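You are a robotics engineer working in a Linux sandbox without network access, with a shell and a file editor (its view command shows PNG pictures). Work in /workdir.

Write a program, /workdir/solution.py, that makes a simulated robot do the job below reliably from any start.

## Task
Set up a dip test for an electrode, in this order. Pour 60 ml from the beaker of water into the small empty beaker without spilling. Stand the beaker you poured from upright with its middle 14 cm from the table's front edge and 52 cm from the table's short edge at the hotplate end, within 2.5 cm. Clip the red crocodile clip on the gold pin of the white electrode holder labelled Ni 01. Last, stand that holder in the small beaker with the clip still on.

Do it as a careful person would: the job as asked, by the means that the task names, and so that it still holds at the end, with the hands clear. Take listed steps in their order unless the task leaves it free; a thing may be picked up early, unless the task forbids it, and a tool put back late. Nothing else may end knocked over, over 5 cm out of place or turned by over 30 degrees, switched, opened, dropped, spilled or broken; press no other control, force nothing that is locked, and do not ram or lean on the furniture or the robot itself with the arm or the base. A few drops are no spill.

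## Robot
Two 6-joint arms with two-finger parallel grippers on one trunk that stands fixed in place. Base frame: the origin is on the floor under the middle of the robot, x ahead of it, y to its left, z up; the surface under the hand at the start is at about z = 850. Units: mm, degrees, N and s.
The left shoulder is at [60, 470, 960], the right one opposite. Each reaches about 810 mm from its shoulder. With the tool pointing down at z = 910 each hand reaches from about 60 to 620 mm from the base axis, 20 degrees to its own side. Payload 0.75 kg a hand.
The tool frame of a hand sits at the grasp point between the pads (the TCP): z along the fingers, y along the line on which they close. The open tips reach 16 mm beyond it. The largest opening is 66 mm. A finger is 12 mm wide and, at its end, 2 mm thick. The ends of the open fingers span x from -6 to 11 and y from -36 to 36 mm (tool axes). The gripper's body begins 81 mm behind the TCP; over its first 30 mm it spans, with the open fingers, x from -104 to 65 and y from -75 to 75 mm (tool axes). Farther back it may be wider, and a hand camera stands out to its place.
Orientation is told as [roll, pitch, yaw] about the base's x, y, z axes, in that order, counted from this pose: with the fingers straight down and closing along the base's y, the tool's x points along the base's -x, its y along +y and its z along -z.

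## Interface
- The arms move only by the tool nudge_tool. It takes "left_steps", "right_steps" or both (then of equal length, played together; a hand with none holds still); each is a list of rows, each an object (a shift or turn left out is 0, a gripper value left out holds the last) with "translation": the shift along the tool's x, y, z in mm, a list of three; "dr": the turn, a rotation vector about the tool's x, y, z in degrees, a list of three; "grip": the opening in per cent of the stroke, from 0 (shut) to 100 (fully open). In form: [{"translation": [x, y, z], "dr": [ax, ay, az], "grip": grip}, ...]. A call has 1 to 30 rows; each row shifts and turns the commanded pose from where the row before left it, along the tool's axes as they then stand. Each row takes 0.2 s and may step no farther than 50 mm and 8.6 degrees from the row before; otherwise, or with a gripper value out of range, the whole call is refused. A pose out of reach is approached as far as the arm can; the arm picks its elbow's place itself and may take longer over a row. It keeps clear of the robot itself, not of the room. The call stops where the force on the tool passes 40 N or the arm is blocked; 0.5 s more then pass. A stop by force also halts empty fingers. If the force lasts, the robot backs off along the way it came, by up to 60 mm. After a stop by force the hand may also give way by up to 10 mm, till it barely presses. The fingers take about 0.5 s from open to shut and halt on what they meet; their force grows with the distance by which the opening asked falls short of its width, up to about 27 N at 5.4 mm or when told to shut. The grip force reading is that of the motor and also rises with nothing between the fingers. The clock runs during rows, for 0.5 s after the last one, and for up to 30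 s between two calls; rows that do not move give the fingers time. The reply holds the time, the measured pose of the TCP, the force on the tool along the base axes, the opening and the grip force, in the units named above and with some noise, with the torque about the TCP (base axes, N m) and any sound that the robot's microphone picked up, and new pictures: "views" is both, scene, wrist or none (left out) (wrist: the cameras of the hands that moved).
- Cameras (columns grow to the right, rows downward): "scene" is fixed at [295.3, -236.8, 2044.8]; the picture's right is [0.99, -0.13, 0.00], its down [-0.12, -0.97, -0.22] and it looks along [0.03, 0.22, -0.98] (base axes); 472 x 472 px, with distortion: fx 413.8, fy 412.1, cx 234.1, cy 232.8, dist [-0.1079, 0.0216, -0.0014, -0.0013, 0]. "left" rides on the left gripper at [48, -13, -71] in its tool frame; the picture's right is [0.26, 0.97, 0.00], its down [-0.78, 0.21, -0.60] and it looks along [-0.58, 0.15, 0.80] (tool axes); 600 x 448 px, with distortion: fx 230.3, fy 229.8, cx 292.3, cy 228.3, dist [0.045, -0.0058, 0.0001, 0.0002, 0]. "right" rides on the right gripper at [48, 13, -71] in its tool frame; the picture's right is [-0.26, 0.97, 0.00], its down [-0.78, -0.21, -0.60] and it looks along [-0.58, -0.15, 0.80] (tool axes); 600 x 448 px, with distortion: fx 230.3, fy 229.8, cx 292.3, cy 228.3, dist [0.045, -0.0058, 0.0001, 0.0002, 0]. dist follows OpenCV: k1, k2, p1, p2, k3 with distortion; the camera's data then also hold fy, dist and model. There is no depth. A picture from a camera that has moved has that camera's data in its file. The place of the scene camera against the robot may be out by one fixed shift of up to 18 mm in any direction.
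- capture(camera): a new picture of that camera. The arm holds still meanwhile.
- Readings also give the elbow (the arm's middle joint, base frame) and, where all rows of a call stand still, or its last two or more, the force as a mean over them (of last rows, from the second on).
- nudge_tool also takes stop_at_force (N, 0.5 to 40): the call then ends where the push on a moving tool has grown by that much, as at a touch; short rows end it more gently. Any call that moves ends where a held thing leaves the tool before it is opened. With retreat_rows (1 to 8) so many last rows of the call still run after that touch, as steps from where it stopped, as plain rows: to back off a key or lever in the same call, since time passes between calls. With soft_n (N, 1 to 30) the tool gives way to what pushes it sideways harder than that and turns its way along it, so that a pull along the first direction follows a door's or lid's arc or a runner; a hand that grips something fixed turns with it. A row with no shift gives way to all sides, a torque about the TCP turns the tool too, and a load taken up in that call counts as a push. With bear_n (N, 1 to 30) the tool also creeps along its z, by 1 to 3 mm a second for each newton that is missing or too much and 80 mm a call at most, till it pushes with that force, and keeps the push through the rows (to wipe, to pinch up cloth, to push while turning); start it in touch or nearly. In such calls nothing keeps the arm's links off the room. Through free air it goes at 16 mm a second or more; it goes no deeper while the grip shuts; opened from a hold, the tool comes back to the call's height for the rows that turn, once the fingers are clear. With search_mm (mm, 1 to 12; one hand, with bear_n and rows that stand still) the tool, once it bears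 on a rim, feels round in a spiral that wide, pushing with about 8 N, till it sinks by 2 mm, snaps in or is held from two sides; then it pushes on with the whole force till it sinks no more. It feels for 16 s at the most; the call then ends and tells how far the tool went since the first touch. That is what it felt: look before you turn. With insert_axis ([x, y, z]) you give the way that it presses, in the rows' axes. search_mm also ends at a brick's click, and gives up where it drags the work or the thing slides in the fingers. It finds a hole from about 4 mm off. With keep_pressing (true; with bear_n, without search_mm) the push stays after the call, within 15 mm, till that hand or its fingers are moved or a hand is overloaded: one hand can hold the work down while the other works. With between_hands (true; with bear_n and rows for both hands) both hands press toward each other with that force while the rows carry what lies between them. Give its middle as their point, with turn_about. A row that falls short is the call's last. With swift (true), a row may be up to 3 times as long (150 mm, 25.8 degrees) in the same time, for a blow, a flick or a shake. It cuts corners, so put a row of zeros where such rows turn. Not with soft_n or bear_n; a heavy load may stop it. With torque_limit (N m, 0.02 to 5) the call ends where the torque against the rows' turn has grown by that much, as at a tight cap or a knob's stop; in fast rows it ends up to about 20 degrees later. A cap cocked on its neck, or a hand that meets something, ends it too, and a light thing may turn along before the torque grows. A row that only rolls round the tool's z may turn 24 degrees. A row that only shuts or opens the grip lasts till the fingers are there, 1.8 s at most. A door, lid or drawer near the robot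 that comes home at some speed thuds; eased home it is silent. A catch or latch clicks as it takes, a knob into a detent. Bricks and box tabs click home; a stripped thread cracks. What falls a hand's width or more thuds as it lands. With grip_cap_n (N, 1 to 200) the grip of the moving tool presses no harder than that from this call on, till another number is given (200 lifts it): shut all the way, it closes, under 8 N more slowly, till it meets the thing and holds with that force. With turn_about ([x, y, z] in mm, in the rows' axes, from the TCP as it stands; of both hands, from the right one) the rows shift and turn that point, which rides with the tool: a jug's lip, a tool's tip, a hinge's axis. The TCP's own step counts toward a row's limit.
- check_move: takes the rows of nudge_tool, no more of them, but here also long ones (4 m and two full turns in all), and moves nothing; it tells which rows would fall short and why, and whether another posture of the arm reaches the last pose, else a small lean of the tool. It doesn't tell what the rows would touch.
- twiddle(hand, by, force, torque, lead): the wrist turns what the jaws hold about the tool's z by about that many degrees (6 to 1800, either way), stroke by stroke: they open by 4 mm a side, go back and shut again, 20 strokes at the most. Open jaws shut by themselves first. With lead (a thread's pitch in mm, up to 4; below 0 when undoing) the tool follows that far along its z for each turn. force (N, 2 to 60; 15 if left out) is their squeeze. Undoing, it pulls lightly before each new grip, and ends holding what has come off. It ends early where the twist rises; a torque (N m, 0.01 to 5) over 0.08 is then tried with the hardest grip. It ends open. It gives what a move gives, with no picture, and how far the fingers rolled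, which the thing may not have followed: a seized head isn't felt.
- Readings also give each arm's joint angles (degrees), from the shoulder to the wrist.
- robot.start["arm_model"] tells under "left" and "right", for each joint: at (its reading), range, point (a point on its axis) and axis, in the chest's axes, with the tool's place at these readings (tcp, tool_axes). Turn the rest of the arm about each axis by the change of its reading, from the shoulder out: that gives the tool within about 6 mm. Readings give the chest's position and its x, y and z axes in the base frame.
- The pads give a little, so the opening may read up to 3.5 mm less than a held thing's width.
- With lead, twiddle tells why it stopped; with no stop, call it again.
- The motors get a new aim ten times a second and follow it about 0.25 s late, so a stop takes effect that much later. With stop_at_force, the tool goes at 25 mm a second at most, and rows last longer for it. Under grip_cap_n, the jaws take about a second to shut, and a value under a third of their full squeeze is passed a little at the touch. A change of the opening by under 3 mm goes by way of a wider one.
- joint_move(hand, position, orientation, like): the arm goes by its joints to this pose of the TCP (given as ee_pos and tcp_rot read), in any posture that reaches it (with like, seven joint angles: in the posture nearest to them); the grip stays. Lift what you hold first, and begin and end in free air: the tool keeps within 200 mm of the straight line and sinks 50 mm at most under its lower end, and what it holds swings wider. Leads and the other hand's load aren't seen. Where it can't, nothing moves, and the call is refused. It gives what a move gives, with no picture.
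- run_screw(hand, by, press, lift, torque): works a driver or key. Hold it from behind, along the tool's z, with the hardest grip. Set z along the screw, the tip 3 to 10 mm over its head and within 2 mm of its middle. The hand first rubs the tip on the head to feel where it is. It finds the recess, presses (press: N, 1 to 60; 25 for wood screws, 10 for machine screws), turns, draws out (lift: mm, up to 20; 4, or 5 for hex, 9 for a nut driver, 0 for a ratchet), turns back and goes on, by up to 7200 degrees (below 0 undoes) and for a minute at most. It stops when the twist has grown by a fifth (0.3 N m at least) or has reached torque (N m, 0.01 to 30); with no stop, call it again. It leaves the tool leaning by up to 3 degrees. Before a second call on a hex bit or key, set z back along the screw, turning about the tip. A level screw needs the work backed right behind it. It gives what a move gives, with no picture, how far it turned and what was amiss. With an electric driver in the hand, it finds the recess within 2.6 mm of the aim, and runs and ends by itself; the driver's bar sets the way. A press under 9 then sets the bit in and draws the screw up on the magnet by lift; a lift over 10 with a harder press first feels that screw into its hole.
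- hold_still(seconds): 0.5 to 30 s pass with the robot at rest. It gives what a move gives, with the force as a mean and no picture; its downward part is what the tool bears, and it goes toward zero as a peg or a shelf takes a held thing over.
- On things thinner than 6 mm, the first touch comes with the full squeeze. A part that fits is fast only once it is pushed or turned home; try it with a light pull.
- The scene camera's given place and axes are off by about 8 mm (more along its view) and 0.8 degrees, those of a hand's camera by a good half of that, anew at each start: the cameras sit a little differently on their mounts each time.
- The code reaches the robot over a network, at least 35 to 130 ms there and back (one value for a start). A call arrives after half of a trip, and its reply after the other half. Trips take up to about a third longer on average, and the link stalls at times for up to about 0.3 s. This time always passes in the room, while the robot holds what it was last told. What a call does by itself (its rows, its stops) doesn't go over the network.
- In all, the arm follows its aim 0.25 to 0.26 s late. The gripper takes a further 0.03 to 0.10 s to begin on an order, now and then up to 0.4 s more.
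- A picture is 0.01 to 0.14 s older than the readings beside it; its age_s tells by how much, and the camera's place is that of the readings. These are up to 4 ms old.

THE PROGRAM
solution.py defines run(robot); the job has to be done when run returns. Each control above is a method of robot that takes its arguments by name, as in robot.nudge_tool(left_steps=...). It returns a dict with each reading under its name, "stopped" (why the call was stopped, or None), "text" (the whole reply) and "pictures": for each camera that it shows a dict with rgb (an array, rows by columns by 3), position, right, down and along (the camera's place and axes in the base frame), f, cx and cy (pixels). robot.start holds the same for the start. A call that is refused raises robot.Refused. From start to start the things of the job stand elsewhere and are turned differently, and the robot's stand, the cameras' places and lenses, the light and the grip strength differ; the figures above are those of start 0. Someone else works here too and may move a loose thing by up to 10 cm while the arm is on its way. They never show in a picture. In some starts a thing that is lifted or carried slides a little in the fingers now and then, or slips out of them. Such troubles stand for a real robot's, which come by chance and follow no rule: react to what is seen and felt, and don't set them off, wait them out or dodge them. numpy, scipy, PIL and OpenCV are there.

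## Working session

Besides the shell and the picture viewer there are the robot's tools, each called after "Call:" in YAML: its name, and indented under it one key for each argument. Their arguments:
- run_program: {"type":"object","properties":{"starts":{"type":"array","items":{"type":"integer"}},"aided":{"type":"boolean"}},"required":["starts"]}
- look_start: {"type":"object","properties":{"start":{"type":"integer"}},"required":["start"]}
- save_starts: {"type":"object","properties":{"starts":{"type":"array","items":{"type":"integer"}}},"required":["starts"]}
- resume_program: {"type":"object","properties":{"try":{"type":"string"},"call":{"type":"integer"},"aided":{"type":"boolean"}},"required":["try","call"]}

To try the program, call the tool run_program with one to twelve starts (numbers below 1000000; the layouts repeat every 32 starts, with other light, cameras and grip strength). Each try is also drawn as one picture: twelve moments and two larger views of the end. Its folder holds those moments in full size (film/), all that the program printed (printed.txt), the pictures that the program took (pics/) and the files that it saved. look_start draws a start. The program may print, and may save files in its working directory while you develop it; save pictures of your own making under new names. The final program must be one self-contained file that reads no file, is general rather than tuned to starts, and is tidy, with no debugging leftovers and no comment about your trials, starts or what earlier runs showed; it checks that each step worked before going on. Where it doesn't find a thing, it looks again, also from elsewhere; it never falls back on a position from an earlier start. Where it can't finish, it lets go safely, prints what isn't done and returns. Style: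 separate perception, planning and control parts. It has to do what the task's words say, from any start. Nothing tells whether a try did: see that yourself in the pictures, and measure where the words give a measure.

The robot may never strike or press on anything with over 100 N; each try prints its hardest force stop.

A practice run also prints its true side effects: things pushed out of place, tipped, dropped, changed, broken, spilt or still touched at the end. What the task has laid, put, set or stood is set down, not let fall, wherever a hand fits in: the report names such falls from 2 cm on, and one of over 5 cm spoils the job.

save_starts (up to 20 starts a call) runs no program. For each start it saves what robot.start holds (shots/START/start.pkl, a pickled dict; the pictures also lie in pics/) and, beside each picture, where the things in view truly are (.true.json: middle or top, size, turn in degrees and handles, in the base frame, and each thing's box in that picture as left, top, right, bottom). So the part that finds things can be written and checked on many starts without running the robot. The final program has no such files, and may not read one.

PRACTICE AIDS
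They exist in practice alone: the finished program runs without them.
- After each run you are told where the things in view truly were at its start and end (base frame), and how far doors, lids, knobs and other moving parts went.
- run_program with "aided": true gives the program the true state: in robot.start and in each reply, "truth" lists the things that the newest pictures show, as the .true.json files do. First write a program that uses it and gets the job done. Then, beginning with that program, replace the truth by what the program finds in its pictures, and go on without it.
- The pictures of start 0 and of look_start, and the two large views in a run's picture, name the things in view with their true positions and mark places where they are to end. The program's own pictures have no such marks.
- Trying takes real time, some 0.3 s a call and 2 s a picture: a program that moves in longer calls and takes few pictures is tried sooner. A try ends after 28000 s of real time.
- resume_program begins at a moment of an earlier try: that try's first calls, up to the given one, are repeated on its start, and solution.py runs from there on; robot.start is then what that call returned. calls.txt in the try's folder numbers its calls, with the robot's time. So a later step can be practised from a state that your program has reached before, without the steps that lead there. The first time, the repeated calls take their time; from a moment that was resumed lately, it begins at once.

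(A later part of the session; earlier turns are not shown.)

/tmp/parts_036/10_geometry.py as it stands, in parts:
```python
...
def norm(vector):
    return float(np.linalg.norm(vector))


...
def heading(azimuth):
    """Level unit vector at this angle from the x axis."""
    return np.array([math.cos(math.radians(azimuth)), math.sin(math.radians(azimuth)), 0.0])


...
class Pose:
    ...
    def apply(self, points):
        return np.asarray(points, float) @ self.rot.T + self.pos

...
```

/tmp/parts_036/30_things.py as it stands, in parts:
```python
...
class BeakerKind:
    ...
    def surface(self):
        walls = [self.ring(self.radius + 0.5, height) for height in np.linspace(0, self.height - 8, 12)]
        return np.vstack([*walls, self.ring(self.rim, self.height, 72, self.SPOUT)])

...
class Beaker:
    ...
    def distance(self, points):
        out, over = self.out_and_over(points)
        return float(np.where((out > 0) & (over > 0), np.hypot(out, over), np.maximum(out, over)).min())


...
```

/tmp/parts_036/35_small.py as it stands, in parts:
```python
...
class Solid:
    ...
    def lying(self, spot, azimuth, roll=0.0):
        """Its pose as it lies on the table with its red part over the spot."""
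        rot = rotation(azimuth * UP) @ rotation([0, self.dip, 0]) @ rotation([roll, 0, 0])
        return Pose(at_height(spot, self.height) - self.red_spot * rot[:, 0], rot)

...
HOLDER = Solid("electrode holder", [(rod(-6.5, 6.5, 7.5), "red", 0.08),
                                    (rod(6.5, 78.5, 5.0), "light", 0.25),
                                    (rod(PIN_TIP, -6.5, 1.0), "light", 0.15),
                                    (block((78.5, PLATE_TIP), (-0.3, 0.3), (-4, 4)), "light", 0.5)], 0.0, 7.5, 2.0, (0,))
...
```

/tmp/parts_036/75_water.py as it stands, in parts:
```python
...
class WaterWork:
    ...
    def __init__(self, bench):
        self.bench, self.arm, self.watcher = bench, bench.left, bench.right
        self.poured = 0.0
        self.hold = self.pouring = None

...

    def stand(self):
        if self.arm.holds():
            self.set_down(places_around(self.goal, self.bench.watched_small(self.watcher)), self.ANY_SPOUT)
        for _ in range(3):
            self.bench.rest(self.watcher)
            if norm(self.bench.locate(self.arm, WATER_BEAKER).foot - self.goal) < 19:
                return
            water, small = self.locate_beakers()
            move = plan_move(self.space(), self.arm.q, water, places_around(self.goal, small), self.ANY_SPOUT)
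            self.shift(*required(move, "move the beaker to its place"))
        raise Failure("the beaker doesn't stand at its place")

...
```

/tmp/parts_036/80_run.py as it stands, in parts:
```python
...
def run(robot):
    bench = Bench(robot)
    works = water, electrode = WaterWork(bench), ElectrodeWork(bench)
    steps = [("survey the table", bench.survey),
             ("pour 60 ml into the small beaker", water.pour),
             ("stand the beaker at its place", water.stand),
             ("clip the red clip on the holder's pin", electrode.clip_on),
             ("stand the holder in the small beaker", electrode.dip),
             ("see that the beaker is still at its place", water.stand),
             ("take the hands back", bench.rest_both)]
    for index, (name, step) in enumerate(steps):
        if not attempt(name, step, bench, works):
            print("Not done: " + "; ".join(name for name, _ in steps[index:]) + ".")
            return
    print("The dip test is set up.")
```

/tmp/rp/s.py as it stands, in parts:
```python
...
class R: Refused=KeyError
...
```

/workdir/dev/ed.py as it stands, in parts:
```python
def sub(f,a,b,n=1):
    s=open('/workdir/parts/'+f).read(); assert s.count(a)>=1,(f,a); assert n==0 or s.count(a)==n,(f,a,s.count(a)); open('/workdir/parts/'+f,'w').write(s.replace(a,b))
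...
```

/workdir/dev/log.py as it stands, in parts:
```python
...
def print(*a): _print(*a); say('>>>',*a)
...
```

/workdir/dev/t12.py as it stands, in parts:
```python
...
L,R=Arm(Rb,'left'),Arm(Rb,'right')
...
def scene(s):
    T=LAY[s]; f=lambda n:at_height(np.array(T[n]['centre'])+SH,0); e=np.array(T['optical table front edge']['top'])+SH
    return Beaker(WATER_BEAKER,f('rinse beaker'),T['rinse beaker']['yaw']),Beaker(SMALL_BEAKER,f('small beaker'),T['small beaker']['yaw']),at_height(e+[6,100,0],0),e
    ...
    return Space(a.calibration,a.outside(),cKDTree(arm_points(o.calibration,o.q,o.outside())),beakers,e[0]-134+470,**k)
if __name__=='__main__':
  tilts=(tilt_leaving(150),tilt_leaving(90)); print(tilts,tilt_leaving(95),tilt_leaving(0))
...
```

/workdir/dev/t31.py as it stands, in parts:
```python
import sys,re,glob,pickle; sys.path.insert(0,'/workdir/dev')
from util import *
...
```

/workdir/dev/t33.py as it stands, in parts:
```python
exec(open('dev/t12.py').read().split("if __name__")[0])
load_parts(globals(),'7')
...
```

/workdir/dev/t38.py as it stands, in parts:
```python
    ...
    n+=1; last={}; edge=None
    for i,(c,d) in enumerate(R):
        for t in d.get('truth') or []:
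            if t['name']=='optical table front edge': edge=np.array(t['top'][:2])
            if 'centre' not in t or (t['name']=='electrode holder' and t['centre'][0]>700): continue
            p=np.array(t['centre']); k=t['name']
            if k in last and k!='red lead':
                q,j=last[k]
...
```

```bash
cd /workdir && python - <<'EOF'
s=open('dev/t38.py').read()
s=s.replace("for i,(c,d) in enumerate(R):\n","for i,(c,d) in enumerate(R):\n        if 'left_ee_pos' not in d:\n            for k in ('left_ee_pos','right_ee_pos','t'): d[k]=R[i-1][1][k]\n")
open('dev/t38.py','w').write(s)
EOF
python dev/t38.py
```

```text
013_start9 paper strip call 9 9 t 10 [698. -18.] -> [821. -30.] by [123. -12.] 124 hand 351 to goal 379->493
013_start9 paper strip call 9 10 t 10 [821. -30.] -> [698. -18.] by [-123.   12.] 124 hand 351 to goal 493->379
013_start9 paper strip call 10 10 t 10 [698. -18.] -> [821. -30.] by [123. -12.] 124 hand 351 to goal 379->493
013_start9 paper strip call 10 11 t 12 [821. -30.] -> [698. -18.] by [-123.   12.] 124 hand 351 to goal 493->379
013_start9 paper strip call 13 13 t 15 [698. -18.] -> [821. -30.] by [123. -12.] 124 hand 259 to goal 379->493
013_start9 paper strip call 13 14 t 16 [821. -30.] -> [698. -18.] by [-123.   12.] 124 hand 258 to goal 493->379
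013_start9 paper strip call 14 14 t 16 [698. -18.] -> [821. -30.] by [123. -12.] 124 hand 258 to goal 379->493
013_start9 paper strip call 14 15 t 16 [821. -30.] -> [698. -18.] by [-123.   12.] 124 hand 258 to goal 493->379
013_start9 paper strip call 15 15 t 16 [698. -18.] -> [821. -30.] by [123. -12.] 124 hand 258 to goal 379->493
013_start9 paper strip call 15 16 t 22 [821. -30.] -> [698. -18.] by [-123.   12.] 124 hand 231 to goal 493->379
013_start9 paper strip call 16 16 t 22 [698. -18.] -> [821. -30.] by [123. -12.] 124 hand 231 to goal 379->493
013_start9 paper strip call 16 17 t 22 [821. -30.] -> [698. -18.] by [-123.   12.] 124 hand 231 to goal 493->379
013_start9 paper strip call 17 17 t 22 [698. -18.] -> [821. -30.] by [123. -12.] 124 hand 231 to goal 379->493
013_start9 paper strip call 17 18 t 24 [821. -30.] -> [698. -18.] by [-123.   12.] 124 hand 230 to goal 493->379
013_start9 paper strip call 18 18 t 24 [698. -18.] -> [821. -30.] by [123. -12.] 124 hand 230 to goal 379->493
013_start9 paper strip call 18 19 t 24 [821. -30.] -> [698. -18.] by [-123.   12.] 124 hand 230 to goal 493->379
013_start9 paper strip call 19 19 t 24 [698. -18.] -> [821. -30.] by [123. -12.] 124 hand 230 to goal 379->493
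013_start9 paper strip call 19 20 t 25 [821. -30.] -> [698. -18.] by [-123.   12.] 124 hand 230 to goal 493->379
013_start9 paper strip call 20 20 t 25 [698. -18.] -> [821. -30.] by [123. -12.] 124 hand 230 to goal 379->493
013_start9 paper strip call 20 21 t 26 [821. -30.] -> [698. -18.] by [-123.   12.] 124 hand 230 to goal 493->379
013_start9 paper strip call 21 21 t 26 [698. -18.] -> [821. -30.] by [123. -12.] 124 hand 230 to goal 379->493
013_start9 paper strip call 21 22 t 27 [821. -30.] -> [698. -18.] by [-123.   12.] 124 hand 230 to goal 493->379
013_start9 paper strip call 22 22 t 27 [698. -18.] -> [821. -30.] by [123. -12.] 124 hand 230 to goal 379->493
013_start9 paper strip call 22 23 t 28 [821. -30.] -> [698. -18.] by [-123.   12.] 124 hand 230 to goal 493->379
013_start9 paper strip call 23 23 t 28 [698. -18.] -> [821. -30.] by [123. -12.] 124 hand 230 to goal 379->493
013_start9 paper strip call 23 24 t 29 [821. -30.] -> [698. -18.] by [-123.   12.] 124 hand 230 to goal 493->379
013_start9 paper strip call 24 24 t 29 [698. -18.] -> [821. -30.] by [123. -12.] 124 hand 230 to goal 379->493
013_start9 paper strip call 24 25 t 29 [821. -30.] -> [698. -18.] by [-123.   12.] 124 hand 230 to goal 493->379
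013_start9 paper strip call 25 25 t 29 [698. -18.] -> [821. -30.] by [123. -12.] 124 hand 230 to goal 379->493
013_start9 paper strip call 25 26 t 31 [821. -30.] -> [698. -18.] by [-123.   12.] 124 hand 230 to goal 493->379
013_start9 paper strip call 26 26 t 31 [698. -18.] -> [821. -30.] by [123. -12.] 124 hand 230 to goal 379->493
013_start9 paper strip call 26 27 t 32 [821. -30.] -> [698. -18.] by [-123.   12.] 124 hand 230 to goal 493->379
013_start9 paper strip call 27 27 t 32 [698. -18.] -> [821. -30.] by [123. -12.] 124 hand 230 to goal 379->493
013_start9 paper strip call 27 28 t 33 [821. -30.] -> [698. -18.] by [-123.   12.] 124 hand 230 to goal 493->379
013_start9 paper strip call 28 28 t 33 [698. -18.] -> [821. -30.] by [123. -12.] 124 hand 230 to goal 379->493
013_start9 paper strip call 28 29 t 34 [821. -30.] -> [698. -18.] by [-123.   12.] 124 hand 230 to goal 493->379
013_start9 paper strip call 29 29 t 34 [698. -18.] -> [821. -30.] by [123. -12.] 124 hand 230 to goal 379->493
013_start9 paper strip call 29 30 t 35 [821. -30.] -> [698. -18.] by [-123.   12.] 124 hand 230 to goal 493->379
013_start9 paper strip call 30 30 t 35 [698. -18.] -> [821. -30.] by [123. -12.] 124 hand 230 to goal 379->493
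013_start9 paper strip call 30 31 t 36 [821. -30.] -> [698. -18.] by [-123.   12.] 124 hand 230 to goal 493->379
013_start9 paper strip call 31 31 t 36 [698. -18.] -> [821. -30.] by [123. -12.] 124 hand 230 to goal 379->493
013_start9 paper strip call 31 32 t 36 [821. -30.] -> [698. -18.] by [-123.   12.] 124 hand 230 to goal 493->379
013_start9 paper strip call 32 32 t 36 [698. -18.] -> [821. -30.] by [123. -12.] 124 hand 230 to goal 379->493
013_start9 paper strip call 32 33 t 36 [821. -30.] -> [698. -18.] by [-123.   12.] 124 hand 230 to goal 493->379
013_start9 paper strip call 33 33 t 36 [698. -18.] -> [821. -30.] by [123. -12.] 124 hand 230 to goal 379->493
013_start9 paper strip call 33 34 t 37 [821. -30.] -> [698. -18.] by [-123.   12.] 124 hand 230 to goal 493->379
013_start9 paper strip call 34 34 t 37 [698. -18.] -> [821. -30.] by [123. -12.] 124 hand 230 to goal 379->493
013_start9 paper strip call 34 35 t 38 [821. -30.] -> [698. -18.] by [-123.   12.] 124 hand 230 to goal 493->379
013_start9 paper strip call 35 35 t 38 [698. -18.] -> [821. -30.] by [123. -12.] 124 hand 230 to goal 379->493
013_start9 paper strip call 35 36 t 38 [821. -30.] -> [698. -18.] by [-123.   12.] 124 hand 230 to goal 493->379
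013_start9 paper strip call 36 36 t 38 [698. -18.] -> [821. -30.] by [123. -12.] 124 hand 230 to goal 379->493
013_start9 paper strip call 36 37 t 38 [821. -30.] -> [698. -18.] by [-123.   12.] 124 hand 230 to goal 493->379
013_start9 paper strip call 37 37 t 38 [698. -18.] -> [821. -30.] by [123. -12.] 124 hand 230 to goal 379->493
013_start9 paper strip call 37 38 t 41 [821. -30.] -> [698. -18.] by [-123.   12.] 124 hand 230 to goal 493->379
013_start9 paper strip call 38 38 t 41 [698. -18.] -> [821. -30.] by [123. -12.] 124 hand 230 to goal 379->493
013_start9 paper strip call 38 39 t 41 [821. -30.] -> [698. -18.] by [-123.   12.] 124 hand 230 to goal 493->379
013_start9 paper strip call 39 39 t 41 [698. -18.] -> [821. -30.] by [123. -12.] 124 hand 230 to goal 379->493
013_start9 paper strip call 39 40 t 41 [821. -30.] -> [698. -18.] by [-123.   12.] 124 hand 230 to goal 493->379
013_start9 paper strip call 40 40 t 41 [698. -18.] -> [821. -30.] by [123. -12.] 124 hand 230 to goal 379->493
013_start9 paper strip call 40 41 t 44 [821. -30.] -> [698. -18.] by [-123.   12.] 124 hand 230 to goal 493->379
013_start9 paper strip call 41 41 t 44 [698. -18.] -> [821. -30.] by [123. -12.] 124 hand 241 to goal 379->493
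013_start9 paper strip call 41 42 t 48 [821. -30.] -> [698. -18.] by [-123.   12.] 124 hand 241 to goal 493->379
013_start9 paper strip call 42 42 t 48 [698. -18.] -> [821. -30.] by [123. -12.] 124 hand 326 to goal 379->493
013_start9 paper strip call 42 43 t 48 [821. -30.] -> [698. -18.] by [-123.   12.] 124 hand 326 to goal 493->379
013_start9 paper strip call 43 43 t 48 [698. -18.] -> [821. -30.] by [123. -12.] 124 hand 326 to goal 379->493
013_start9 paper strip call 43 44 t 51 [821. -30.] -> [698. -18.] by [-123.   12.] 124 hand 326 to goal 493->379
013_start9 paper strip call 44 44 t 51 [698. -18.] -> [821. -30.] by [123. -12.] 124 hand 326 to goal 379->493
013_start9 paper strip call 44 45 t 51 [821. -30.] -> [698. -18.] by [-123.   12.] 124 hand 326 to goal 493->379
013_start9 paper strip call 45 45 t 51 [698. -18.] -> [821. -30.] by [123. -12.] 124 hand 326 to goal 379->493
013_start9 paper strip call 45 46 t 52 [821. -30.] -> [698. -18.] by [-123.   12.] 124 hand 326 to goal 493->379
013_start9 paper strip call 46 46 t 52 [698. -18.] -> [821. -30.] by [123. -12.] 124 hand 326 to goal 379->493
013_start9 paper strip call 46 47 t 53 [821. -30.] -> [698. -18.] by [-123.   12.] 124 hand 326 to goal 493->379
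013_start9 paper strip call 47 47 t 53 [698. -18.] -> [821. -30.] by [123. -12.] 124 hand 326 to goal 379->493
013_start9 paper strip call 47 48 t 54 [821. -30.] -> [698. -18.] by [-123.   12.] 124 hand 326 to goal 493->379
013_start9 paper strip call 48 48 t 54 [698. -18.] -> [821. -30.] by [123. -12.] 124 hand 326 to goal 379->493
013_start9 paper strip call 48 49 t 55 [821. -30.] -> [698. -18.] by [-123.   12.] 124 hand 326 to goal 493->379
013_start9 paper strip call 49 49 t 55 [698. -18.] -> [821. -30.] by [123. -12.] 124 hand 326 to goal 379->493
013_start9 paper strip call 49 50 t 56 [821. -30.] -> [698. -18.] by [-123.   12.] 124 hand 326 to goal 493->379
013_start9 paper strip call 50 50 t 56 [698. -18.] -> [821. -30.] by [123. -12.] 124 hand 326 to goal 379->493
013_start9 paper strip call 50 51 t 57 [821. -30.] -> [698. -18.] by [-123.   12.] 124 hand 326 to goal 493->379
013_start9 paper strip call 51 51 t 57 [698. -18.] -> [821. -30.] by [123. -12.] 124 hand 326 to goal 379->493
013_start9 paper strip call 51 52 t 57 [821. -30.] -> [698. -18.] by [-123.   12.] 124 hand 326 to goal 493->379
013_start9 paper strip call 52 52 t 57 [698. -18.] -> [821. -30.] by [123. -12.] 124 hand 326 to goal 379->493
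013_start9 paper strip call 52 53 t 58 [821. -30.] -> [698. -18.] by [-123.   12.] 124 hand 326 to goal 493->379
013_start9 paper strip call 53 53 t 58 [698. -18.] -> [821. -30.] by [123. -12.] 124 hand 326 to goal 379->493
013_start9 paper strip call 53 54 t 59 [821. -30.] -> [698. -18.] by [-123.   12.] 124 hand 326 to goal 493->379
013_start9 paper strip call 54 54 t 59 [698. -18.] -> [821. -30.] by [123. -12.] 124 hand 326 to goal 379->493
013_start9 paper strip call 54 55 t 60 [821. -30.] -> [698. -18.] by [-123.   12.] 124 hand 326 to goal 493->379
013_start9 paper strip call 55 55 t 60 [698. -18.] -> [821. -30.] by [123. -12.] 124 hand 326 to goal 379->493
013_start9 paper strip call 55 56 t 60 [821. -30.] -> [698. -18.] by [-123.   12.] 124 hand 326 to goal 493->379
013_start9 paper strip call 56 56 t 60 [698. -18.] -> [821. -30.] by [123. -12.] 124 hand 326 to goal 379->493
013_start9 paper strip call 56 57 t 60 [821. -30.] -> [698. -18.] by [-123.   12.] 124 hand 326 to goal 493->379
013_start9 paper strip call 57 57 t 60 [698. -18.] -> [821. -30.] by [123. -12.] 124 hand 326 to goal 379->493
013_start9 paper strip call 57 58 t 62 [821. -30.] -> [698. -18.] by [-123.   12.] 124 hand 324 to goal 493->379
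013_start9 paper strip call 58 58 t 62 [698. -18.] -> [821. -30.] by [123. -12.] 124 hand 324 to goal 379->493
013_start9 paper strip call 58 59 t 62 [821. -30.] -> [698. -18.] by [-123.   12.] 124 hand 324 to goal 493->379
013_start9 paper strip call 59 59 t 62 [698. -18.] -> [821. -30.] by [123. -12.] 124 hand 324 to goal 379->493
013_start9 paper strip call 59 60 t 62 [821. -30.] -> [698. -18.] by [-123.   12.] 124 hand 324 to goal 493->379
013_start9 paper strip call 60 60 t 62 [698. -18.] -> [821. -30.] by [123. -12.] 124 hand 324 to goal 379->493
013_start9 paper strip call 60 61 t 64 [821. -30.] -> [698. -18.] by [-123.   12.] 124 hand 324 to goal 493->379
013_start9 paper strip call 61 61 t 64 [698. -18.] -> [821. -30.] by [123. -12.] 124 hand 325 to goal 379->493
013_start9 paper strip call 61 62 t 64 [821. -30.] -> [698. -18.] by [-123.   12.] 124 hand 325 to goal 493->379
013_start9 paper strip call 62 62 t 64 [698. -18.] -> [821. -30.] by [123. -12.] 124 hand 325 to goal 379->493
013_start9 paper strip call 62 63 t 64 [821. -30.] -> [698. -18.] by [-123.   12.] 124 hand 325 to goal 493->379
013_start9 paper strip call 63 63 t 64 [698. -18.] -> [821. -30.] by [123. -12.] 124 hand 325 to goal 379->493
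013_start9 paper strip call 63 64 t 66 [821. -30.] -> [698. -18.] by [-123.   12.] 124 hand 325 to goal 493->379
013_start9 paper strip call 64 64 t 66 [698. -18.] -> [821. -30.] by [123. -12.] 124 hand 326 to goal 379->493
013_start9 paper strip call 64 65 t 66 [821. -30.] -> [698. -18.] by [-123.   12.] 124 hand 326 to goal 493->379
013_start9 paper strip call 65 65 t 66 [698. -18.] -> [821. -30.] by [123. -12.] 124 hand 326 to goal 379->493
013_start9 paper strip call 65 66 t 66 [821. -30.] -> [698. -18.] by [-123.   12.] 124 hand 326 to goal 493->379
013_start9 paper strip call 66 66 t 66 [698. -18.] -> [821. -30.] by [123. -12.] 124 hand 326 to goal 379->493
013_start9 paper strip call 66 67 t 68 [821. -30.] -> [698. -18.] by [-123.   12.] 124 hand 326 to goal 493->379
013_start9 paper strip call 67 67 t 68 [698. -18.] -> [821. -30.] by [123. -12.] 124 hand 326 to goal 379->493
013_start9 paper strip call 67 68 t 68 [821. -30.] -> [698. -18.] by [-123.   12.] 124 hand 326 to goal 493->379
013_start9 paper strip call 68 68 t 68 [698. -18.] -> [821. -30.] by [123. -12.] 124 hand 326 to goal 379->493
013_start9 paper strip call 68 69 t 68 [821. -30.] -> [698. -18.] by [-123.   12.] 124 hand 326 to goal 493->379
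013_start9 paper strip call 69 69 t 68 [698. -18.] -> [821. -30.] by [123. -12.] 124 hand 326 to goal 379->493
013_start9 paper strip call 69 70 t 69 [821. -30.] -> [698. -18.] by [-123.   12.] 124 hand 326 to goal 493->379
013_start9 paper strip call 70 70 t 69 [698. -18.] -> [821. -30.] by [123. -12.] 124 hand 326 to goal 379->493
013_start9 paper strip call 70 71 t 69 [821. -30.] -> [698. -18.] by [-123.   12.] 124 hand 326 to goal 493->379
013_start9 paper strip call 71 71 t 69 [698. -18.] -> [821. -30.] by [123. -12.] 124 hand 326 to goal 379->493
013_start9 paper strip call 71 72 t 69 [821. -30.] -> [698. -18.] by [-123.   12.] 124 hand 326 to goal 493->379
013_start9 paper strip call 72 72 t 69 [698. -18.] -> [821. -30.] by [123. -12.] 124 hand 326 to goal 379->493
013_start9 paper strip call 72 73 t 71 [821. -30.] -> [698. -18.] by [-123.   12.] 124 hand 326 to goal 493->379
013_start9 paper strip call 73 73 t 71 [698. -18.] -> [821. -30.] by [123. -12.] 124 hand 326 to goal 379->493
013_start9 paper strip call 73 74 t 71 [821. -30.] -> [698. -18.] by [-123.   12.] 124 hand 326 to goal 493->379
013_start9 paper strip call 74 74 t 71 [698. -18.] -> [821. -30.] by [123. -12.] 124 hand 326 to goal 379->493
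013_start9 paper strip call 74 75 t 71 [821. -30.] -> [698. -18.] by [-123.   12.] 124 hand 326 to goal 493->379
013_start9 paper strip call 75 75 t 71 [698. -18.] -> [821. -30.] by [123. -12.] 124 hand 326 to goal 379->493
013_start9 paper strip call 75 76 t 74 [821. -30.] -> [698. -18.] by [-123.   12.] 124 hand 326 to goal 493->379
013_start9 paper strip call 76 76 t 74 [698. -18.] -> [821. -30.] by [123. -12.] 124 hand 326 to goal 379->493
013_start9 paper strip call 76 77 t 74 [821. -30.] -> [698. -18.] by [-123.   12.] 124 hand 326 to goal 493->379
013_start9 paper strip call 77 77 t 74 [698. -18.] -> [821. -30.] by [123. -12.] 124 hand 326 to goal 379->493
013_start9 paper strip call 77 78 t 76 [821. -30.] -> [698. -18.] by [-123.   12.] 124 hand 326 to goal 493->379
< truncated lines 135-17665 >
...o goal 493->379
036_start222 paper strip call 192 192 t 312 [698. -18.] -> [821. -30.] by [123. -12.] 124 hand 239 to goal 379->493
036_start222 paper strip call 192 193 t 312 [821. -30.] -> [698. -18.] by [-123.   12.] 124 hand 238 to goal 493->379
036_start222 paper strip call 193 193 t 312 [698. -18.] -> [821. -30.] by [123. -12.] 124 hand 238 to goal 379->493
036_start222 paper strip call 193 194 t 313 [821. -30.] -> [698. -18.] by [-123.   12.] 124 hand 238 to goal 493->379
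036_start222 paper strip call 194 194 t 313 [698. -18.] -> [821. -30.] by [123. -12.] 124 hand 238 to goal 379->493
036_start222 paper strip call 194 195 t 314 [821. -30.] -> [698. -18.] by [-123.   12.] 124 hand 237 to goal 493->379
036_start222 paper strip call 195 195 t 314 [698. -18.] -> [821. -30.] by [123. -12.] 124 hand 237 to goal 379->493
036_start222 paper strip call 195 196 t 317 [821. -30.] -> [698. -18.] by [-123.   12.] 124 hand 227 to goal 493->379
036_start222 paper strip call 196 196 t 317 [698. -18.] -> [821. -30.] by [123. -12.] 124 hand 227 to goal 379->493
036_start222 paper strip call 196 197 t 318 [821. -30.] -> [698. -18.] by [-123.   12.] 124 hand 227 to goal 493->379
036_start222 paper strip call 197 197 t 318 [698. -18.] -> [821. -30.] by [123. -12.] 124 hand 227 to goal 379->493
036_start222 paper strip call 197 198 t 318 [821. -30.] -> [698. -18.] by [-123.   12.] 124 hand 227 to goal 493->379
036_start222 paper strip call 198 198 t 318 [698. -18.] -> [821. -30.] by [123. -12.] 124 hand 227 to goal 379->493
036_start222 paper strip call 198 199 t 322 [821. -30.] -> [698. -18.] by [-123.   12.] 124 hand 227 to goal 493->379
036_start222 paper strip call 199 199 t 322 [698. -18.] -> [821. -30.] by [123. -12.] 124 hand 238 to goal 379->493
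036_start222 paper strip call 199 200 t 323 [821. -30.] -> [698. -18.] by [-123.   12.] 124 hand 238 to goal 493->379
036_start222 paper strip call 200 200 t 323 [698. -18.] -> [821. -30.] by [123. -12.] 124 hand 253 to goal 379->493
036_start222 paper strip call 200 201 t 324 [821. -30.] -> [698. -18.] by [-123.   12.] 124 hand 251 to goal 493->379
036_start222 paper strip call 201 201 t 324 [698. -18.] -> [821. -30.] by [123. -12.] 124 hand 251 to goal 379->493
036_start222 paper strip call 201 202 t 326 [821. -30.] -> [698. -18.] by [-123.   12.] 124 hand 251 to goal 493->379
036_start222 paper strip call 202 202 t 326 [698. -18.] -> [821. -30.] by [123. -12.] 124 hand 307 to goal 379->493
036_start222 paper strip call 202 203 t 326 [821. -30.] -> [698. -18.] by [-123.   12.] 124 hand 307 to goal 493->379
036_start222 paper strip call 203 203 t 326 [698. -18.] -> [821. -30.] by [123. -12.] 124 hand 307 to goal 379->493
036_start222 paper strip call 203 204 t 328 [821. -30.] -> [698. -18.] by [-123.   12.] 124 hand 307 to goal 493->379
036_start222 paper strip call 204 204 t 328 [698. -18.] -> [821. -30.] by [123. -12.] 124 hand 333 to goal 379->493
036_start222 paper strip call 204 205 t 328 [821. -30.] -> [698. -18.] by [-123.   12.] 124 hand 333 to goal 493->379
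036_start222 paper strip call 205 205 t 328 [698. -18.] -> [821. -30.] by [123. -12.] 124 hand 333 to goal 379->493
036_start222 paper strip call 205 206 t 331 [821. -30.] -> [698. -18.] by [-123.   12.] 124 hand 291 to goal 493->379
036_start222 paper strip call 206 206 t 331 [698. -18.] -> [821. -30.] by [123. -12.] 124 hand 291 to goal 379->493
036_start222 paper strip call 206 207 t 331 [821. -30.] -> [698. -18.] by [-123.   12.] 124 hand 291 to goal 493->379
036_start222 paper strip call 207 207 t 331 [698. -18.] -> [821. -30.] by [123. -12.] 124 hand 291 to goal 379->493
036_start222 paper strip call 207 208 t 331 [821. -30.] -> [698. -18.] by [-123.   12.] 124 hand 291 to goal 493->379
036_start222 paper strip call 208 208 t 331 [698. -18.] -> [821. -30.] by [123. -12.] 124 hand 291 to goal 379->493
036_start222 paper strip call 208 209 t 338 [821. -30.] -> [698. -18.] by [-123.   12.] 124 hand 262 to goal 493->379
036_start222 paper strip call 209 209 t 338 [698. -18.] -> [821. -30.] by [123. -12.] 124 hand 262 to goal 379->493
036_start222 paper strip call 209 210 t 339 [821. -30.] -> [698. -18.] by [-123.   12.] 124 hand 262 to goal 493->379
036_start222 paper strip call 210 210 t 339 [698. -18.] -> [821. -30.] by [123. -12.] 124 hand 262 to goal 379->493
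036_start222 paper strip call 210 211 t 339 [821. -30.] -> [698. -18.] by [-123.   12.] 124 hand 262 to goal 493->379
036_start222 paper strip call 211 211 t 339 [698. -18.] -> [821. -30.] by [123. -12.] 124 hand 262 to goal 379->493
036_start222 paper strip call 211 212 t 339 [821. -30.] -> [698. -18.] by [-123.   12.] 124 hand 262 to goal 493->379
036_start222 paper strip call 212 212 t 339 [698. -18.] -> [821. -30.] by [123. -12.] 124 hand 262 to goal 379->493
036_start222 paper strip call 212 213 t 341 [821. -30.] -> [698. -18.] by [-123.   12.] 124 hand 243 to goal 493->379
036_start222 paper strip call 213 213 t 341 [698. -18.] -> [821. -30.] by [123. -12.] 124 hand 243 to goal 379->493
036_start222 paper strip call 213 214 t 341 [821. -30.] -> [698. -18.] by [-123.   12.] 124 hand 243 to goal 493->379
036_start222 paper strip call 214 214 t 341 [698. -18.] -> [821. -30.] by [123. -12.] 124 hand 243 to goal 379->493
036_start222 paper strip call 214 215 t 343 [821. -30.] -> [698. -18.] by [-123.   12.] 124 hand 238 to goal 493->379
036_start222 paper strip call 215 215 t 343 [698. -18.] -> [821. -30.] by [123. -12.] 124 hand 238 to goal 379->493
036_start222 paper strip call 215 216 t 343 [821. -30.] -> [698. -18.] by [-123.   12.] 124 hand 238 to goal 493->379
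036_start222 paper strip call 216 216 t 343 [698. -18.] -> [821. -30.] by [123. -12.] 124 hand 238 to goal 379->493
036_start222 paper strip call 216 217 t 344 [821. -30.] -> [698. -18.] by [-123.   12.] 124 hand 238 to goal 493->379
036_start222 paper strip call 217 217 t 344 [698. -18.] -> [821. -30.] by [123. -12.] 124 hand 238 to goal 379->493
036_start222 paper strip call 217 218 t 345 [821. -30.] -> [698. -18.] by [-123.   12.] 124 hand 238 to goal 493->379
036_start222 paper strip call 218 218 t 345 [698. -18.] -> [821. -30.] by [123. -12.] 124 hand 238 to goal 379->493
036_start222 paper strip call 218 219 t 346 [821. -30.] -> [698. -18.] by [-123.   12.] 124 hand 237 to goal 493->379
036_start222 paper strip call 219 219 t 346 [698. -18.] -> [821. -30.] by [123. -12.] 124 hand 237 to goal 379->493
036_start222 paper strip call 219 220 t 348 [821. -30.] -> [698. -18.] by [-123.   12.] 124 hand 234 to goal 493->379
036_start222 paper strip call 220 220 t 348 [698. -18.] -> [821. -30.] by [123. -12.] 124 hand 234 to goal 379->493
036_start222 paper strip call 220 221 t 348 [821. -30.] -> [698. -18.] by [-123.   12.] 124 hand 234 to goal 493->379
036_start222 paper strip call 221 221 t 348 [698. -18.] -> [821. -30.] by [123. -12.] 124 hand 236 to goal 379->493
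036_start222 paper strip call 221 222 t 349 [821. -30.] -> [698. -18.] by [-123.   12.] 124 hand 236 to goal 493->379
036_start222 paper strip call 222 222 t 349 [698. -18.] -> [821. -30.] by [123. -12.] 124 hand 236 to goal 379->493
036_start222 paper strip call 222 223 t 350 [821. -30.] -> [698. -18.] by [-123.   12.] 124 hand 236 to goal 493->379
036_start222 paper strip call 223 223 t 350 [698. -18.] -> [821. -30.] by [123. -12.] 124 hand 236 to goal 379->493
036_start222 paper strip call 223 224 t 356 [821. -30.] -> [698. -18.] by [-123.   12.] 124 hand 236 to goal 493->379
036_start222 paper strip call 235 235 t 367 [698. -18.] -> [821. -30.] by [123. -12.] 124 hand 332 to goal 379->493
036_start222 paper strip call 235 236 t 368 [821. -30.] -> [698. -18.] by [-123.   12.] 124 hand 329 to goal 493->379
036_start222 paper strip call 236 236 t 368 [698. -18.] -> [821. -30.] by [123. -12.] 124 hand 329 to goal 379->493
036_start222 paper strip call 236 237 t 369 [821. -30.] -> [698. -18.] by [-123.   12.] 124 hand 325 to goal 493->379
036_start222 paper strip call 237 237 t 369 [698. -18.] -> [821. -30.] by [123. -12.] 124 hand 325 to goal 379->493
036_start222 paper strip call 237 238 t 370 [821. -30.] -> [698. -18.] by [-123.   12.] 124 hand 325 to goal 493->379
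036_start222 paper strip call 238 238 t 370 [698. -18.] -> [821. -30.] by [123. -12.] 124 hand 325 to goal 379->493
036_start222 paper strip call 238 239 t 371 [821. -30.] -> [698. -18.] by [-123.   12.] 124 hand 325 to goal 493->379
036_start222 paper strip call 239 239 t 371 [698. -18.] -> [821. -30.] by [123. -12.] 124 hand 325 to goal 379->493
036_start222 paper strip call 239 240 t 374 [821. -30.] -> [698. -18.] by [-123.   12.] 124 hand 325 to goal 493->379
036_start222 paper strip call 243 243 t 379 [698. -18.] -> [821. -30.] by [123. -12.] 124 hand 308 to goal 379->493
036_start222 paper strip call 243 244 t 379 [821. -30.] -> [698. -18.] by [-123.   12.] 124 hand 308 to goal 493->379
036_start222 paper strip call 244 244 t 379 [698. -18.] -> [821. -30.] by [123. -12.] 124 hand 308 to goal 379->493
036_start222 paper strip call 244 245 t 381 [821. -30.] -> [698. -18.] by [-123.   12.] 124 hand 308 to goal 493->379
036_start222 paper strip call 245 245 t 381 [698. -18.] -> [821. -30.] by [123. -12.] 124 hand 331 to goal 379->493
036_start222 paper strip call 245 246 t 381 [821. -30.] -> [698. -18.] by [-123.   12.] 124 hand 331 to goal 493->379
036_start222 paper strip call 246 246 t 381 [698. -18.] -> [821. -30.] by [123. -12.] 124 hand 331 to goal 379->493
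036_start222 paper strip call 246 247 t 381 [821. -30.] -> [698. -18.] by [-123.   12.] 124 hand 331 to goal 493->379
036_start222 paper strip call 247 247 t 381 [698. -18.] -> [821. -30.] by [123. -12.] 124 hand 331 to goal 379->493
036_start222 paper strip call 247 248 t 387 [821. -30.] -> [698. -18.] by [-123.   12.] 124 hand 331 to goal 493->379
036_start222 paper strip call 250 250 t 393 [698. -18.] -> [821. -30.] by [123. -12.] 124 hand 325 to goal 379->493
036_start222 paper strip call 250 251 t 394 [821. -30.] -> [698. -18.] by [-123.   12.] 124 hand 324 to goal 493->379
036_start222 paper strip call 251 251 t 394 [698. -18.] -> [821. -30.] by [123. -12.] 124 hand 324 to goal 379->493
036_start222 paper strip call 251 252 t 394 [821. -30.] -> [698. -18.] by [-123.   12.] 124 hand 324 to goal 493->379
036_start222 paper strip call 252 252 t 394 [698. -18.] -> [821. -30.] by [123. -12.] 124 hand 324 to goal 379->493
036_start222 paper strip call 252 253 t 395 [821. -30.] -> [698. -18.] by [-123.   12.] 124 hand 324 to goal 493->379
036_start222 paper strip call 253 253 t 395 [698. -18.] -> [821. -30.] by [123. -12.] 124 hand 324 to goal 379->493
036_start222 paper strip call 253 254 t 395 [821. -30.] -> [698. -18.] by [-123.   12.] 124 hand 324 to goal 493->379
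036_start222 paper strip call 254 254 t 395 [698. -18.] -> [821. -30.] by [123. -12.] 124 hand 324 to goal 379->493
036_start222 paper strip call 254 255 t 395 [821. -30.] -> [698. -18.] by [-123.   12.] 124 hand 324 to goal 493->379
036_start222 paper strip call 255 255 t 395 [698. -18.] -> [821. -30.] by [123. -12.] 124 hand 324 to goal 379->493
036_start222 paper strip call 255 256 t 398 [821. -30.] -> [698. -18.] by [-123.   12.] 124 hand 305 to goal 493->379
036_start222 paper strip call 256 256 t 398 [698. -18.] -> [821. -30.] by [123. -12.] 124 hand 305 to goal 379->493
036_start222 paper strip call 256 257 t 398 [821. -30.] -> [698. -18.] by [-123.   12.] 124 hand 305 to goal 493->379
036_start222 paper strip call 257 257 t 398 [698. -18.] -> [821. -30.] by [123. -12.] 124 hand 305 to goal 379->493
036_start222 paper strip call 257 258 t 400 [821. -30.] -> [698. -18.] by [-123.   12.] 124 hand 300 to goal 493->379
036_start222 paper strip call 258 258 t 400 [698. -18.] -> [821. -30.] by [123. -12.] 124 hand 300 to goal 379->493
036_start222 paper strip call 258 259 t 400 [821. -30.] -> [698. -18.] by [-123.   12.] 124 hand 300 to goal 493->379
036_start222 paper strip call 259 259 t 400 [698. -18.] -> [821. -30.] by [123. -12.] 124 hand 300 to goal 379->493
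036_start222 paper strip call 259 260 t 401 [821. -30.] -> [698. -18.] by [-123.   12.] 124 hand 300 to goal 493->379
036_start222 paper strip call 260 260 t 401 [698. -18.] -> [821. -30.] by [123. -12.] 124 hand 301 to goal 379->493
036_start222 paper strip call 260 261 t 402 [821. -30.] -> [698. -18.] by [-123.   12.] 124 hand 301 to goal 493->379
036_start222 paper strip call 261 261 t 402 [698. -18.] -> [821. -30.] by [123. -12.] 124 hand 301 to goal 379->493
036_start222 paper strip call 261 262 t 403 [821. -30.] -> [698. -18.] by [-123.   12.] 124 hand 299 to goal 493->379
036_start222 paper strip call 262 262 t 403 [698. -18.] -> [821. -30.] by [123. -12.] 124 hand 299 to goal 379->493
036_start222 paper strip call 262 263 t 404 [821. -30.] -> [698. -18.] by [-123.   12.] 124 hand 299 to goal 493->379
036_start222 paper strip call 263 263 t 404 [698. -18.] -> [821. -30.] by [123. -12.] 124 hand 300 to goal 379->493
036_start222 paper strip call 263 264 t 405 [821. -30.] -> [698. -18.] by [-123.   12.] 124 hand 300 to goal 493->379
036_start222 paper strip call 264 264 t 405 [698. -18.] -> [821. -30.] by [123. -12.] 124 hand 300 to goal 379->493
036_start222 paper strip call 264 265 t 408 [821. -30.] -> [698. -18.] by [-123.   12.] 124 hand 300 to goal 493->379
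036_start222 paper strip call 265 265 t 408 [698. -18.] -> [821. -30.] by [123. -12.] 124 hand 322 to goal 379->493
036_start222 paper strip call 265 266 t 415 [821. -30.] -> [698. -18.] by [-123.   12.] 124 hand 263 to goal 493->379
036_start222 paper strip call 266 266 t 415 [698. -18.] -> [821. -30.] by [123. -12.] 124 hand 263 to goal 379->493
036_start222 paper strip call 266 267 t 416 [821. -30.] -> [698. -18.] by [-123.   12.] 124 hand 263 to goal 493->379
036_start222 paper strip call 267 267 t 416 [698. -18.] -> [821. -30.] by [123. -12.] 124 hand 266 to goal 379->493
036_start222 paper strip call 267 268 t 417 [821. -30.] -> [698. -18.] by [-123.   12.] 124 hand 266 to goal 493->379
036_start222 paper strip call 268 268 t 417 [698. -18.] -> [821. -30.] by [123. -12.] 124 hand 267 to goal 379->493
036_start222 paper strip call 268 269 t 418 [821. -30.] -> [698. -18.] by [-123.   12.] 124 hand 267 to goal 493->379
036_start222 paper strip call 269 269 t 418 [698. -18.] -> [821. -30.] by [123. -12.] 124 hand 275 to goal 379->493
036_start222 paper strip call 269 270 t 424 [821. -30.] -> [698. -18.] by [-123.   12.] 124 hand 275 to goal 493->379
036_start222 paper strip call 274 274 t 430 [698. -18.] -> [821. -30.] by [123. -12.] 124 hand 339 to goal 379->493
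036_start222 paper strip call 274 275 t 430 [821. -30.] -> [698. -18.] by [-123.   12.] 124 hand 339 to goal 493->379
036_start222 paper strip call 277 277 t 433 [698. -18.] -> [821. -30.] by [123. -12.] 124 hand 339 to goal 379->493
036_start222 paper strip call 277 278 t 434 [821. -30.] -> [698. -18.] by [-123.   12.] 124 hand 339 to goal 493->379
97
```

```bash
cd /workdir && sed -i "s/if k in last and k!='red lead':/if k in last and k in ('rinse beaker','small beaker','electrode holder','red crocodile clip'):/" dev/t38.py && python dev/t38.py > /tmp/moves.txt; wc -l /tmp/moves.txt; head -40 /tmp/moves.txt | cut -c1-150
```

```text
16 /tmp/moves.txt
017_start23 small beaker call 28 29 t 46 [324. -25.] -> [423. -38.] by [ 99. -13.] 100 hand 124 to goal 163->175
017_start31 small beaker call 28 29 t 47 [386.  24.] -> [450.  20.] by [64. -4.] 64 hand 95 to goal 215->244
020_start24 small beaker call 26 27 t 64 [382.  81.] -> [353.  18.] by [-29. -63.] 69 hand 99 to goal 99->163
025_start109 small beaker call 25 26 t 66 [399. -14.] -> [368.   5.] by [-31.  19.] 36 hand 107 to goal 195->175
025_start109 small beaker call 26 27 t 68 [368.   5.] -> [337.  23.] by [-31.  18.] 36 hand 110 to goal 175->162
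027_start138 rinse beaker call 87 88 t 173 [481. 123.] -> [541.  80.] by [ 60. -43.] 74 hand 189 to goal 80->153
027_start138 small beaker call 88 89 t 177 [367.  66.] -> [341.  47.] by [-26. -19.] 32 hand 221 to goal 128->157
027_start138 small beaker call 89 90 t 180 [341.  47.] -> [297.  18.] by [-44. -29.] 53 hand 195 to goal 157->206
031_start160 small beaker call 24 25 t 62 [422.  42.] -> [438. -11.] by [ 16. -53.] 55 hand 99 to goal 169->222
034_start180 small beaker call 24 25 t 61 [516. -26.] -> [495.  26.] by [-21.  52.] 56 hand 93 to goal 225->169
034_start189 small beaker call 26 27 t 62 [449.  68.] -> [403.  94.] by [-46.  26.] 53 hand 105 to goal 134->90
034_start190 small beaker call 24 25 t 61 [358.  25.] -> [314.  66.] by [-44.  41.] 60 hand 104 to goal 156->129
036_start217 small beaker call 24 25 t 58 [473.  23.] -> [547.  -2.] by [ 74. -25.] 78 hand 97 to goal 185->250
036_start221 small beaker call 24 25 t 58 [449.  68.] -> [485. 106.] by [36. 38.] 52 hand 101 to goal 134->133
036_start222 small beaker call 24 25 t 58 [358.  25.] -> [379.  -5.] by [ 21. -30.] 37 hand 96 to goal 156->185
97
```

```bash
cd /workdir && cat > dev/t39.py <<'EOF'
exec(open('dev/t12.py').read().split("if __name__")[0])
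rng=np.random.default_rng(0); D=[]; X=[]
for s in range(32):
    water,small,goal,e=scene(s); n=0
    holder=HOLDER.lying(e+[66-32.5,-170,0],0)
    while n<200:
        f=small.foot+rng.uniform(50,100)*heading(rng.uniform(0,360))
        if norm(f-water.foot)>80 and f[0]>e[0]-134+45 and replace(small,foot=f).distance(holder.apply(HOLDER.surface()))>15: D.append(norm(f-goal)); X.append(norm((f-L.chain.shoulder)[:2])); n+=1
D=np.array(D); X=np.array(X); print([(t,(D<t).mean().round(3)) for t in (30,45,55,65,75,85)],[(t,(X>t).mean().round(3)) for t in (720,740,760,780)])
print(sorted(round(norm(scene(s)[1].foot-scene(s)[2])) for s in range(32)))
EOF
python dev/t39.py
```

```text
[(30, np.float64(0.011)), (45, np.float64(0.03)), (55, np.float64(0.047)), (65, np.float64(0.065)), (75, np.float64(0.089)), (85, np.float64(0.115))] [(720, np.float64(0.025)), (740, np.float64(0.015)), (760, np.float64(0.009)), (780, np.float64(0.006))]
[89, 99, 99, 102, 106, 111, 115, 116, 119, 120, 131, 131, 144, 153, 154, 157, 162, 165, 165, 165, 166, 169, 175, 176, 179, 182, 199, 202, 213, 220, 223, 231]
```

```bash
cd /workdir && python - <<'EOF'
import sys; sys.path.insert(0,'/workdir/dev')
from ed import *
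W='75_water.py'
sub(W,'''        self.poured = 0.0
        self.hold''','''        self.poured, self.allowed_miss = 0.0, 15.0
        self.hold''')
sub(W,'''    def stand(self):
        if''','''    def stand(self):
        """Stand the beaker at its place; where it lands off it, move it again and allow more of the task's tolerance."""
        if''')
sub(W,'''.foot - self.goal) < 19:
                return
''','''.foot - self.goal) < self.allowed_miss:
                return
            self.allowed_miss = min(self.allowed_miss + 4, 23.0)
''')
sub('80_run.py','works = water, electrode','works = water, electrode')
EOF
./build.sh; grep -v "refit\|spout" runs/036_start222/log.txt | cut -c1-170 | sed -n 8,50p
```

```text
2364 solution.py
[36]   water small beaker v16 0.0 tilt 0
[36] located left small beaker 0.34 err [ 0.5 -0.6 -0.5] tilt 0.0/0 az -144/-142.0 ml 0.0
[42]   water beaker of water v19 148.7 tilt 0
[42] located left beaker of water 0.38 err [0.2 0.3 0. ] tilt 0.0/0 az -104/-105.0 ml 148.7
[42] plan_pour 1.2s [('dir', -105, 'hold', np.float64(38.0), 30)]
[56] grasped beaker of water 59.4 [32.8 -3.3 18.1]
[60]   hold pour/carry_to_pour/check_hold v25 holes [36, 187] 0.33 err [-0.2  0.2 -0.6] tilt 0.5/0 az -104/-105.0 
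[61] plan_pour_from_hand 0.0s [('dir', -105, 'hold', np.float64(38.0), 30)]
[65]   hold tip/follow_hold/check_hold v29 holes [38, 168] 0.37 err [-1.6  0.6  0.4] tilt 0.5/0 az -105/-106.0 
[69]   hold tip/follow_hold/check_hold v31 holes [52, 163] 0.40 err [-0.5  1.4  1. ] tilt 27.3/28 az -105/-106.0 
[75] >>> Could not pour 60 ml into the small beaker: the small beaker isn't where it was.
[86]   touched down: asked 41.2, foot at 0.5 [5.0, -4.6, -4.0]
[98]   water small beaker v38 59.8 tilt 0
[98] located left small beaker 0.33 err [ 1.   0.3 -0.5] tilt 0.0/0 az -144/-142.0 ml 59.8
[104]   water beaker of water v41 91.4 tilt 0
[104] located left beaker of water 0.34 err [ 0.3 -0.   0. ] tilt 0.0/0 az -106/-104.0 ml 91.4
[111]   water beaker of water v44 90.7 tilt 0
[111] located left beaker of water 0.35 err [0.5 0.1 0. ] tilt 0.0/0 az -104/-104.0 ml 90.7
[118]   water small beaker v47 60.3 tilt 0
[118] located left small beaker 0.32 err [ 0.7  0.4 -0.5] tilt 0.0/0 az -142/-142.0 ml 60.3
[124]   water beaker of water v50 91.0 tilt 0
[124] located left beaker of water 0.35 err [0.5 0.1 0. ] tilt 0.0/0 az -106/-104.0 ml 91.0
[139] grasped beaker of water 60.4 [31.5  0.8 18.6]
[152]   touched down: asked 40.7, foot at -1.6 [0.5, 1.1, -7.7]
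[164]   water beaker of water v57 90.4 tilt 0
[164] located left beaker of water 0.36 err [0.5 0.4 0. ] tilt 0.0/0 az -104/-103.0 ml 90.4
[170] located right electrode holder 0.44 err [-0.4 -0.4  0.4] tilt 88.0/88 az 0/-90.0 
[172]   clip on pin 0.2s 0.06 [-10.9  -0.4  -3.4]
[174] located right red clip 0.31 err [-0.2  0.2  0.5] tilt 90.0/90 az 90/0.0 
[175] plan_room 6.3s []
[195] grasped electrode holder 8.2 [64.3  0.7 11.3]
[203] located right electrode holder 0.41 err [-0.3  0.1 -0.6] tilt 88.0/88 az 1/-90.0 
[205]   clip on pin 0.3s 0.04 [-10.9  -1.5   3.6]
[207] located right red clip 0.30 err [-0.2  0.2  0.5] tilt 90.0/90 az 90/0.0 
[223] grasped red clip 18.5 [-26.    5.   17.9]
[225]   aim clip (6.0,) v75 err [ 0.8 -0.8 -0.7] tilt 88.2/88 az -14/-104.0 holder err [ 0.2 -0.7 -0.6] tilt 88.0/88 az 1/-90.0
[227]   aim clip (3.0,) v76 err [ 0.7 -0.3 -0.8] tilt 87.4/88 az 2/-88.0 holder err [ 0.5 -0.6 -0.6] tilt 88.0/88 az 1/-90.0
[229]   aim clip (2.0,) v77 err [ 1.3  0.  -0.9] tilt 88.0/88 az 1/-89.0 holder err [ 0.3 -0.7 -0.6] tilt 88.0/88 az 1/-90.0
[237] >>>   !! 237 None snap ['heard: snap']
[244] located right electrode holder 0.42 err [-0.3 -0.6 -0.6] tilt 88.0/90 az 1/-89.0 
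[246]   clip on pin 0.2s 0.34 [-15.1   0.1  -3.5]
[264] grasped electrode holder 13.5 [ 4.  -1.8 10.8]
[265] plan_dip 0.0s [85, 16]
```

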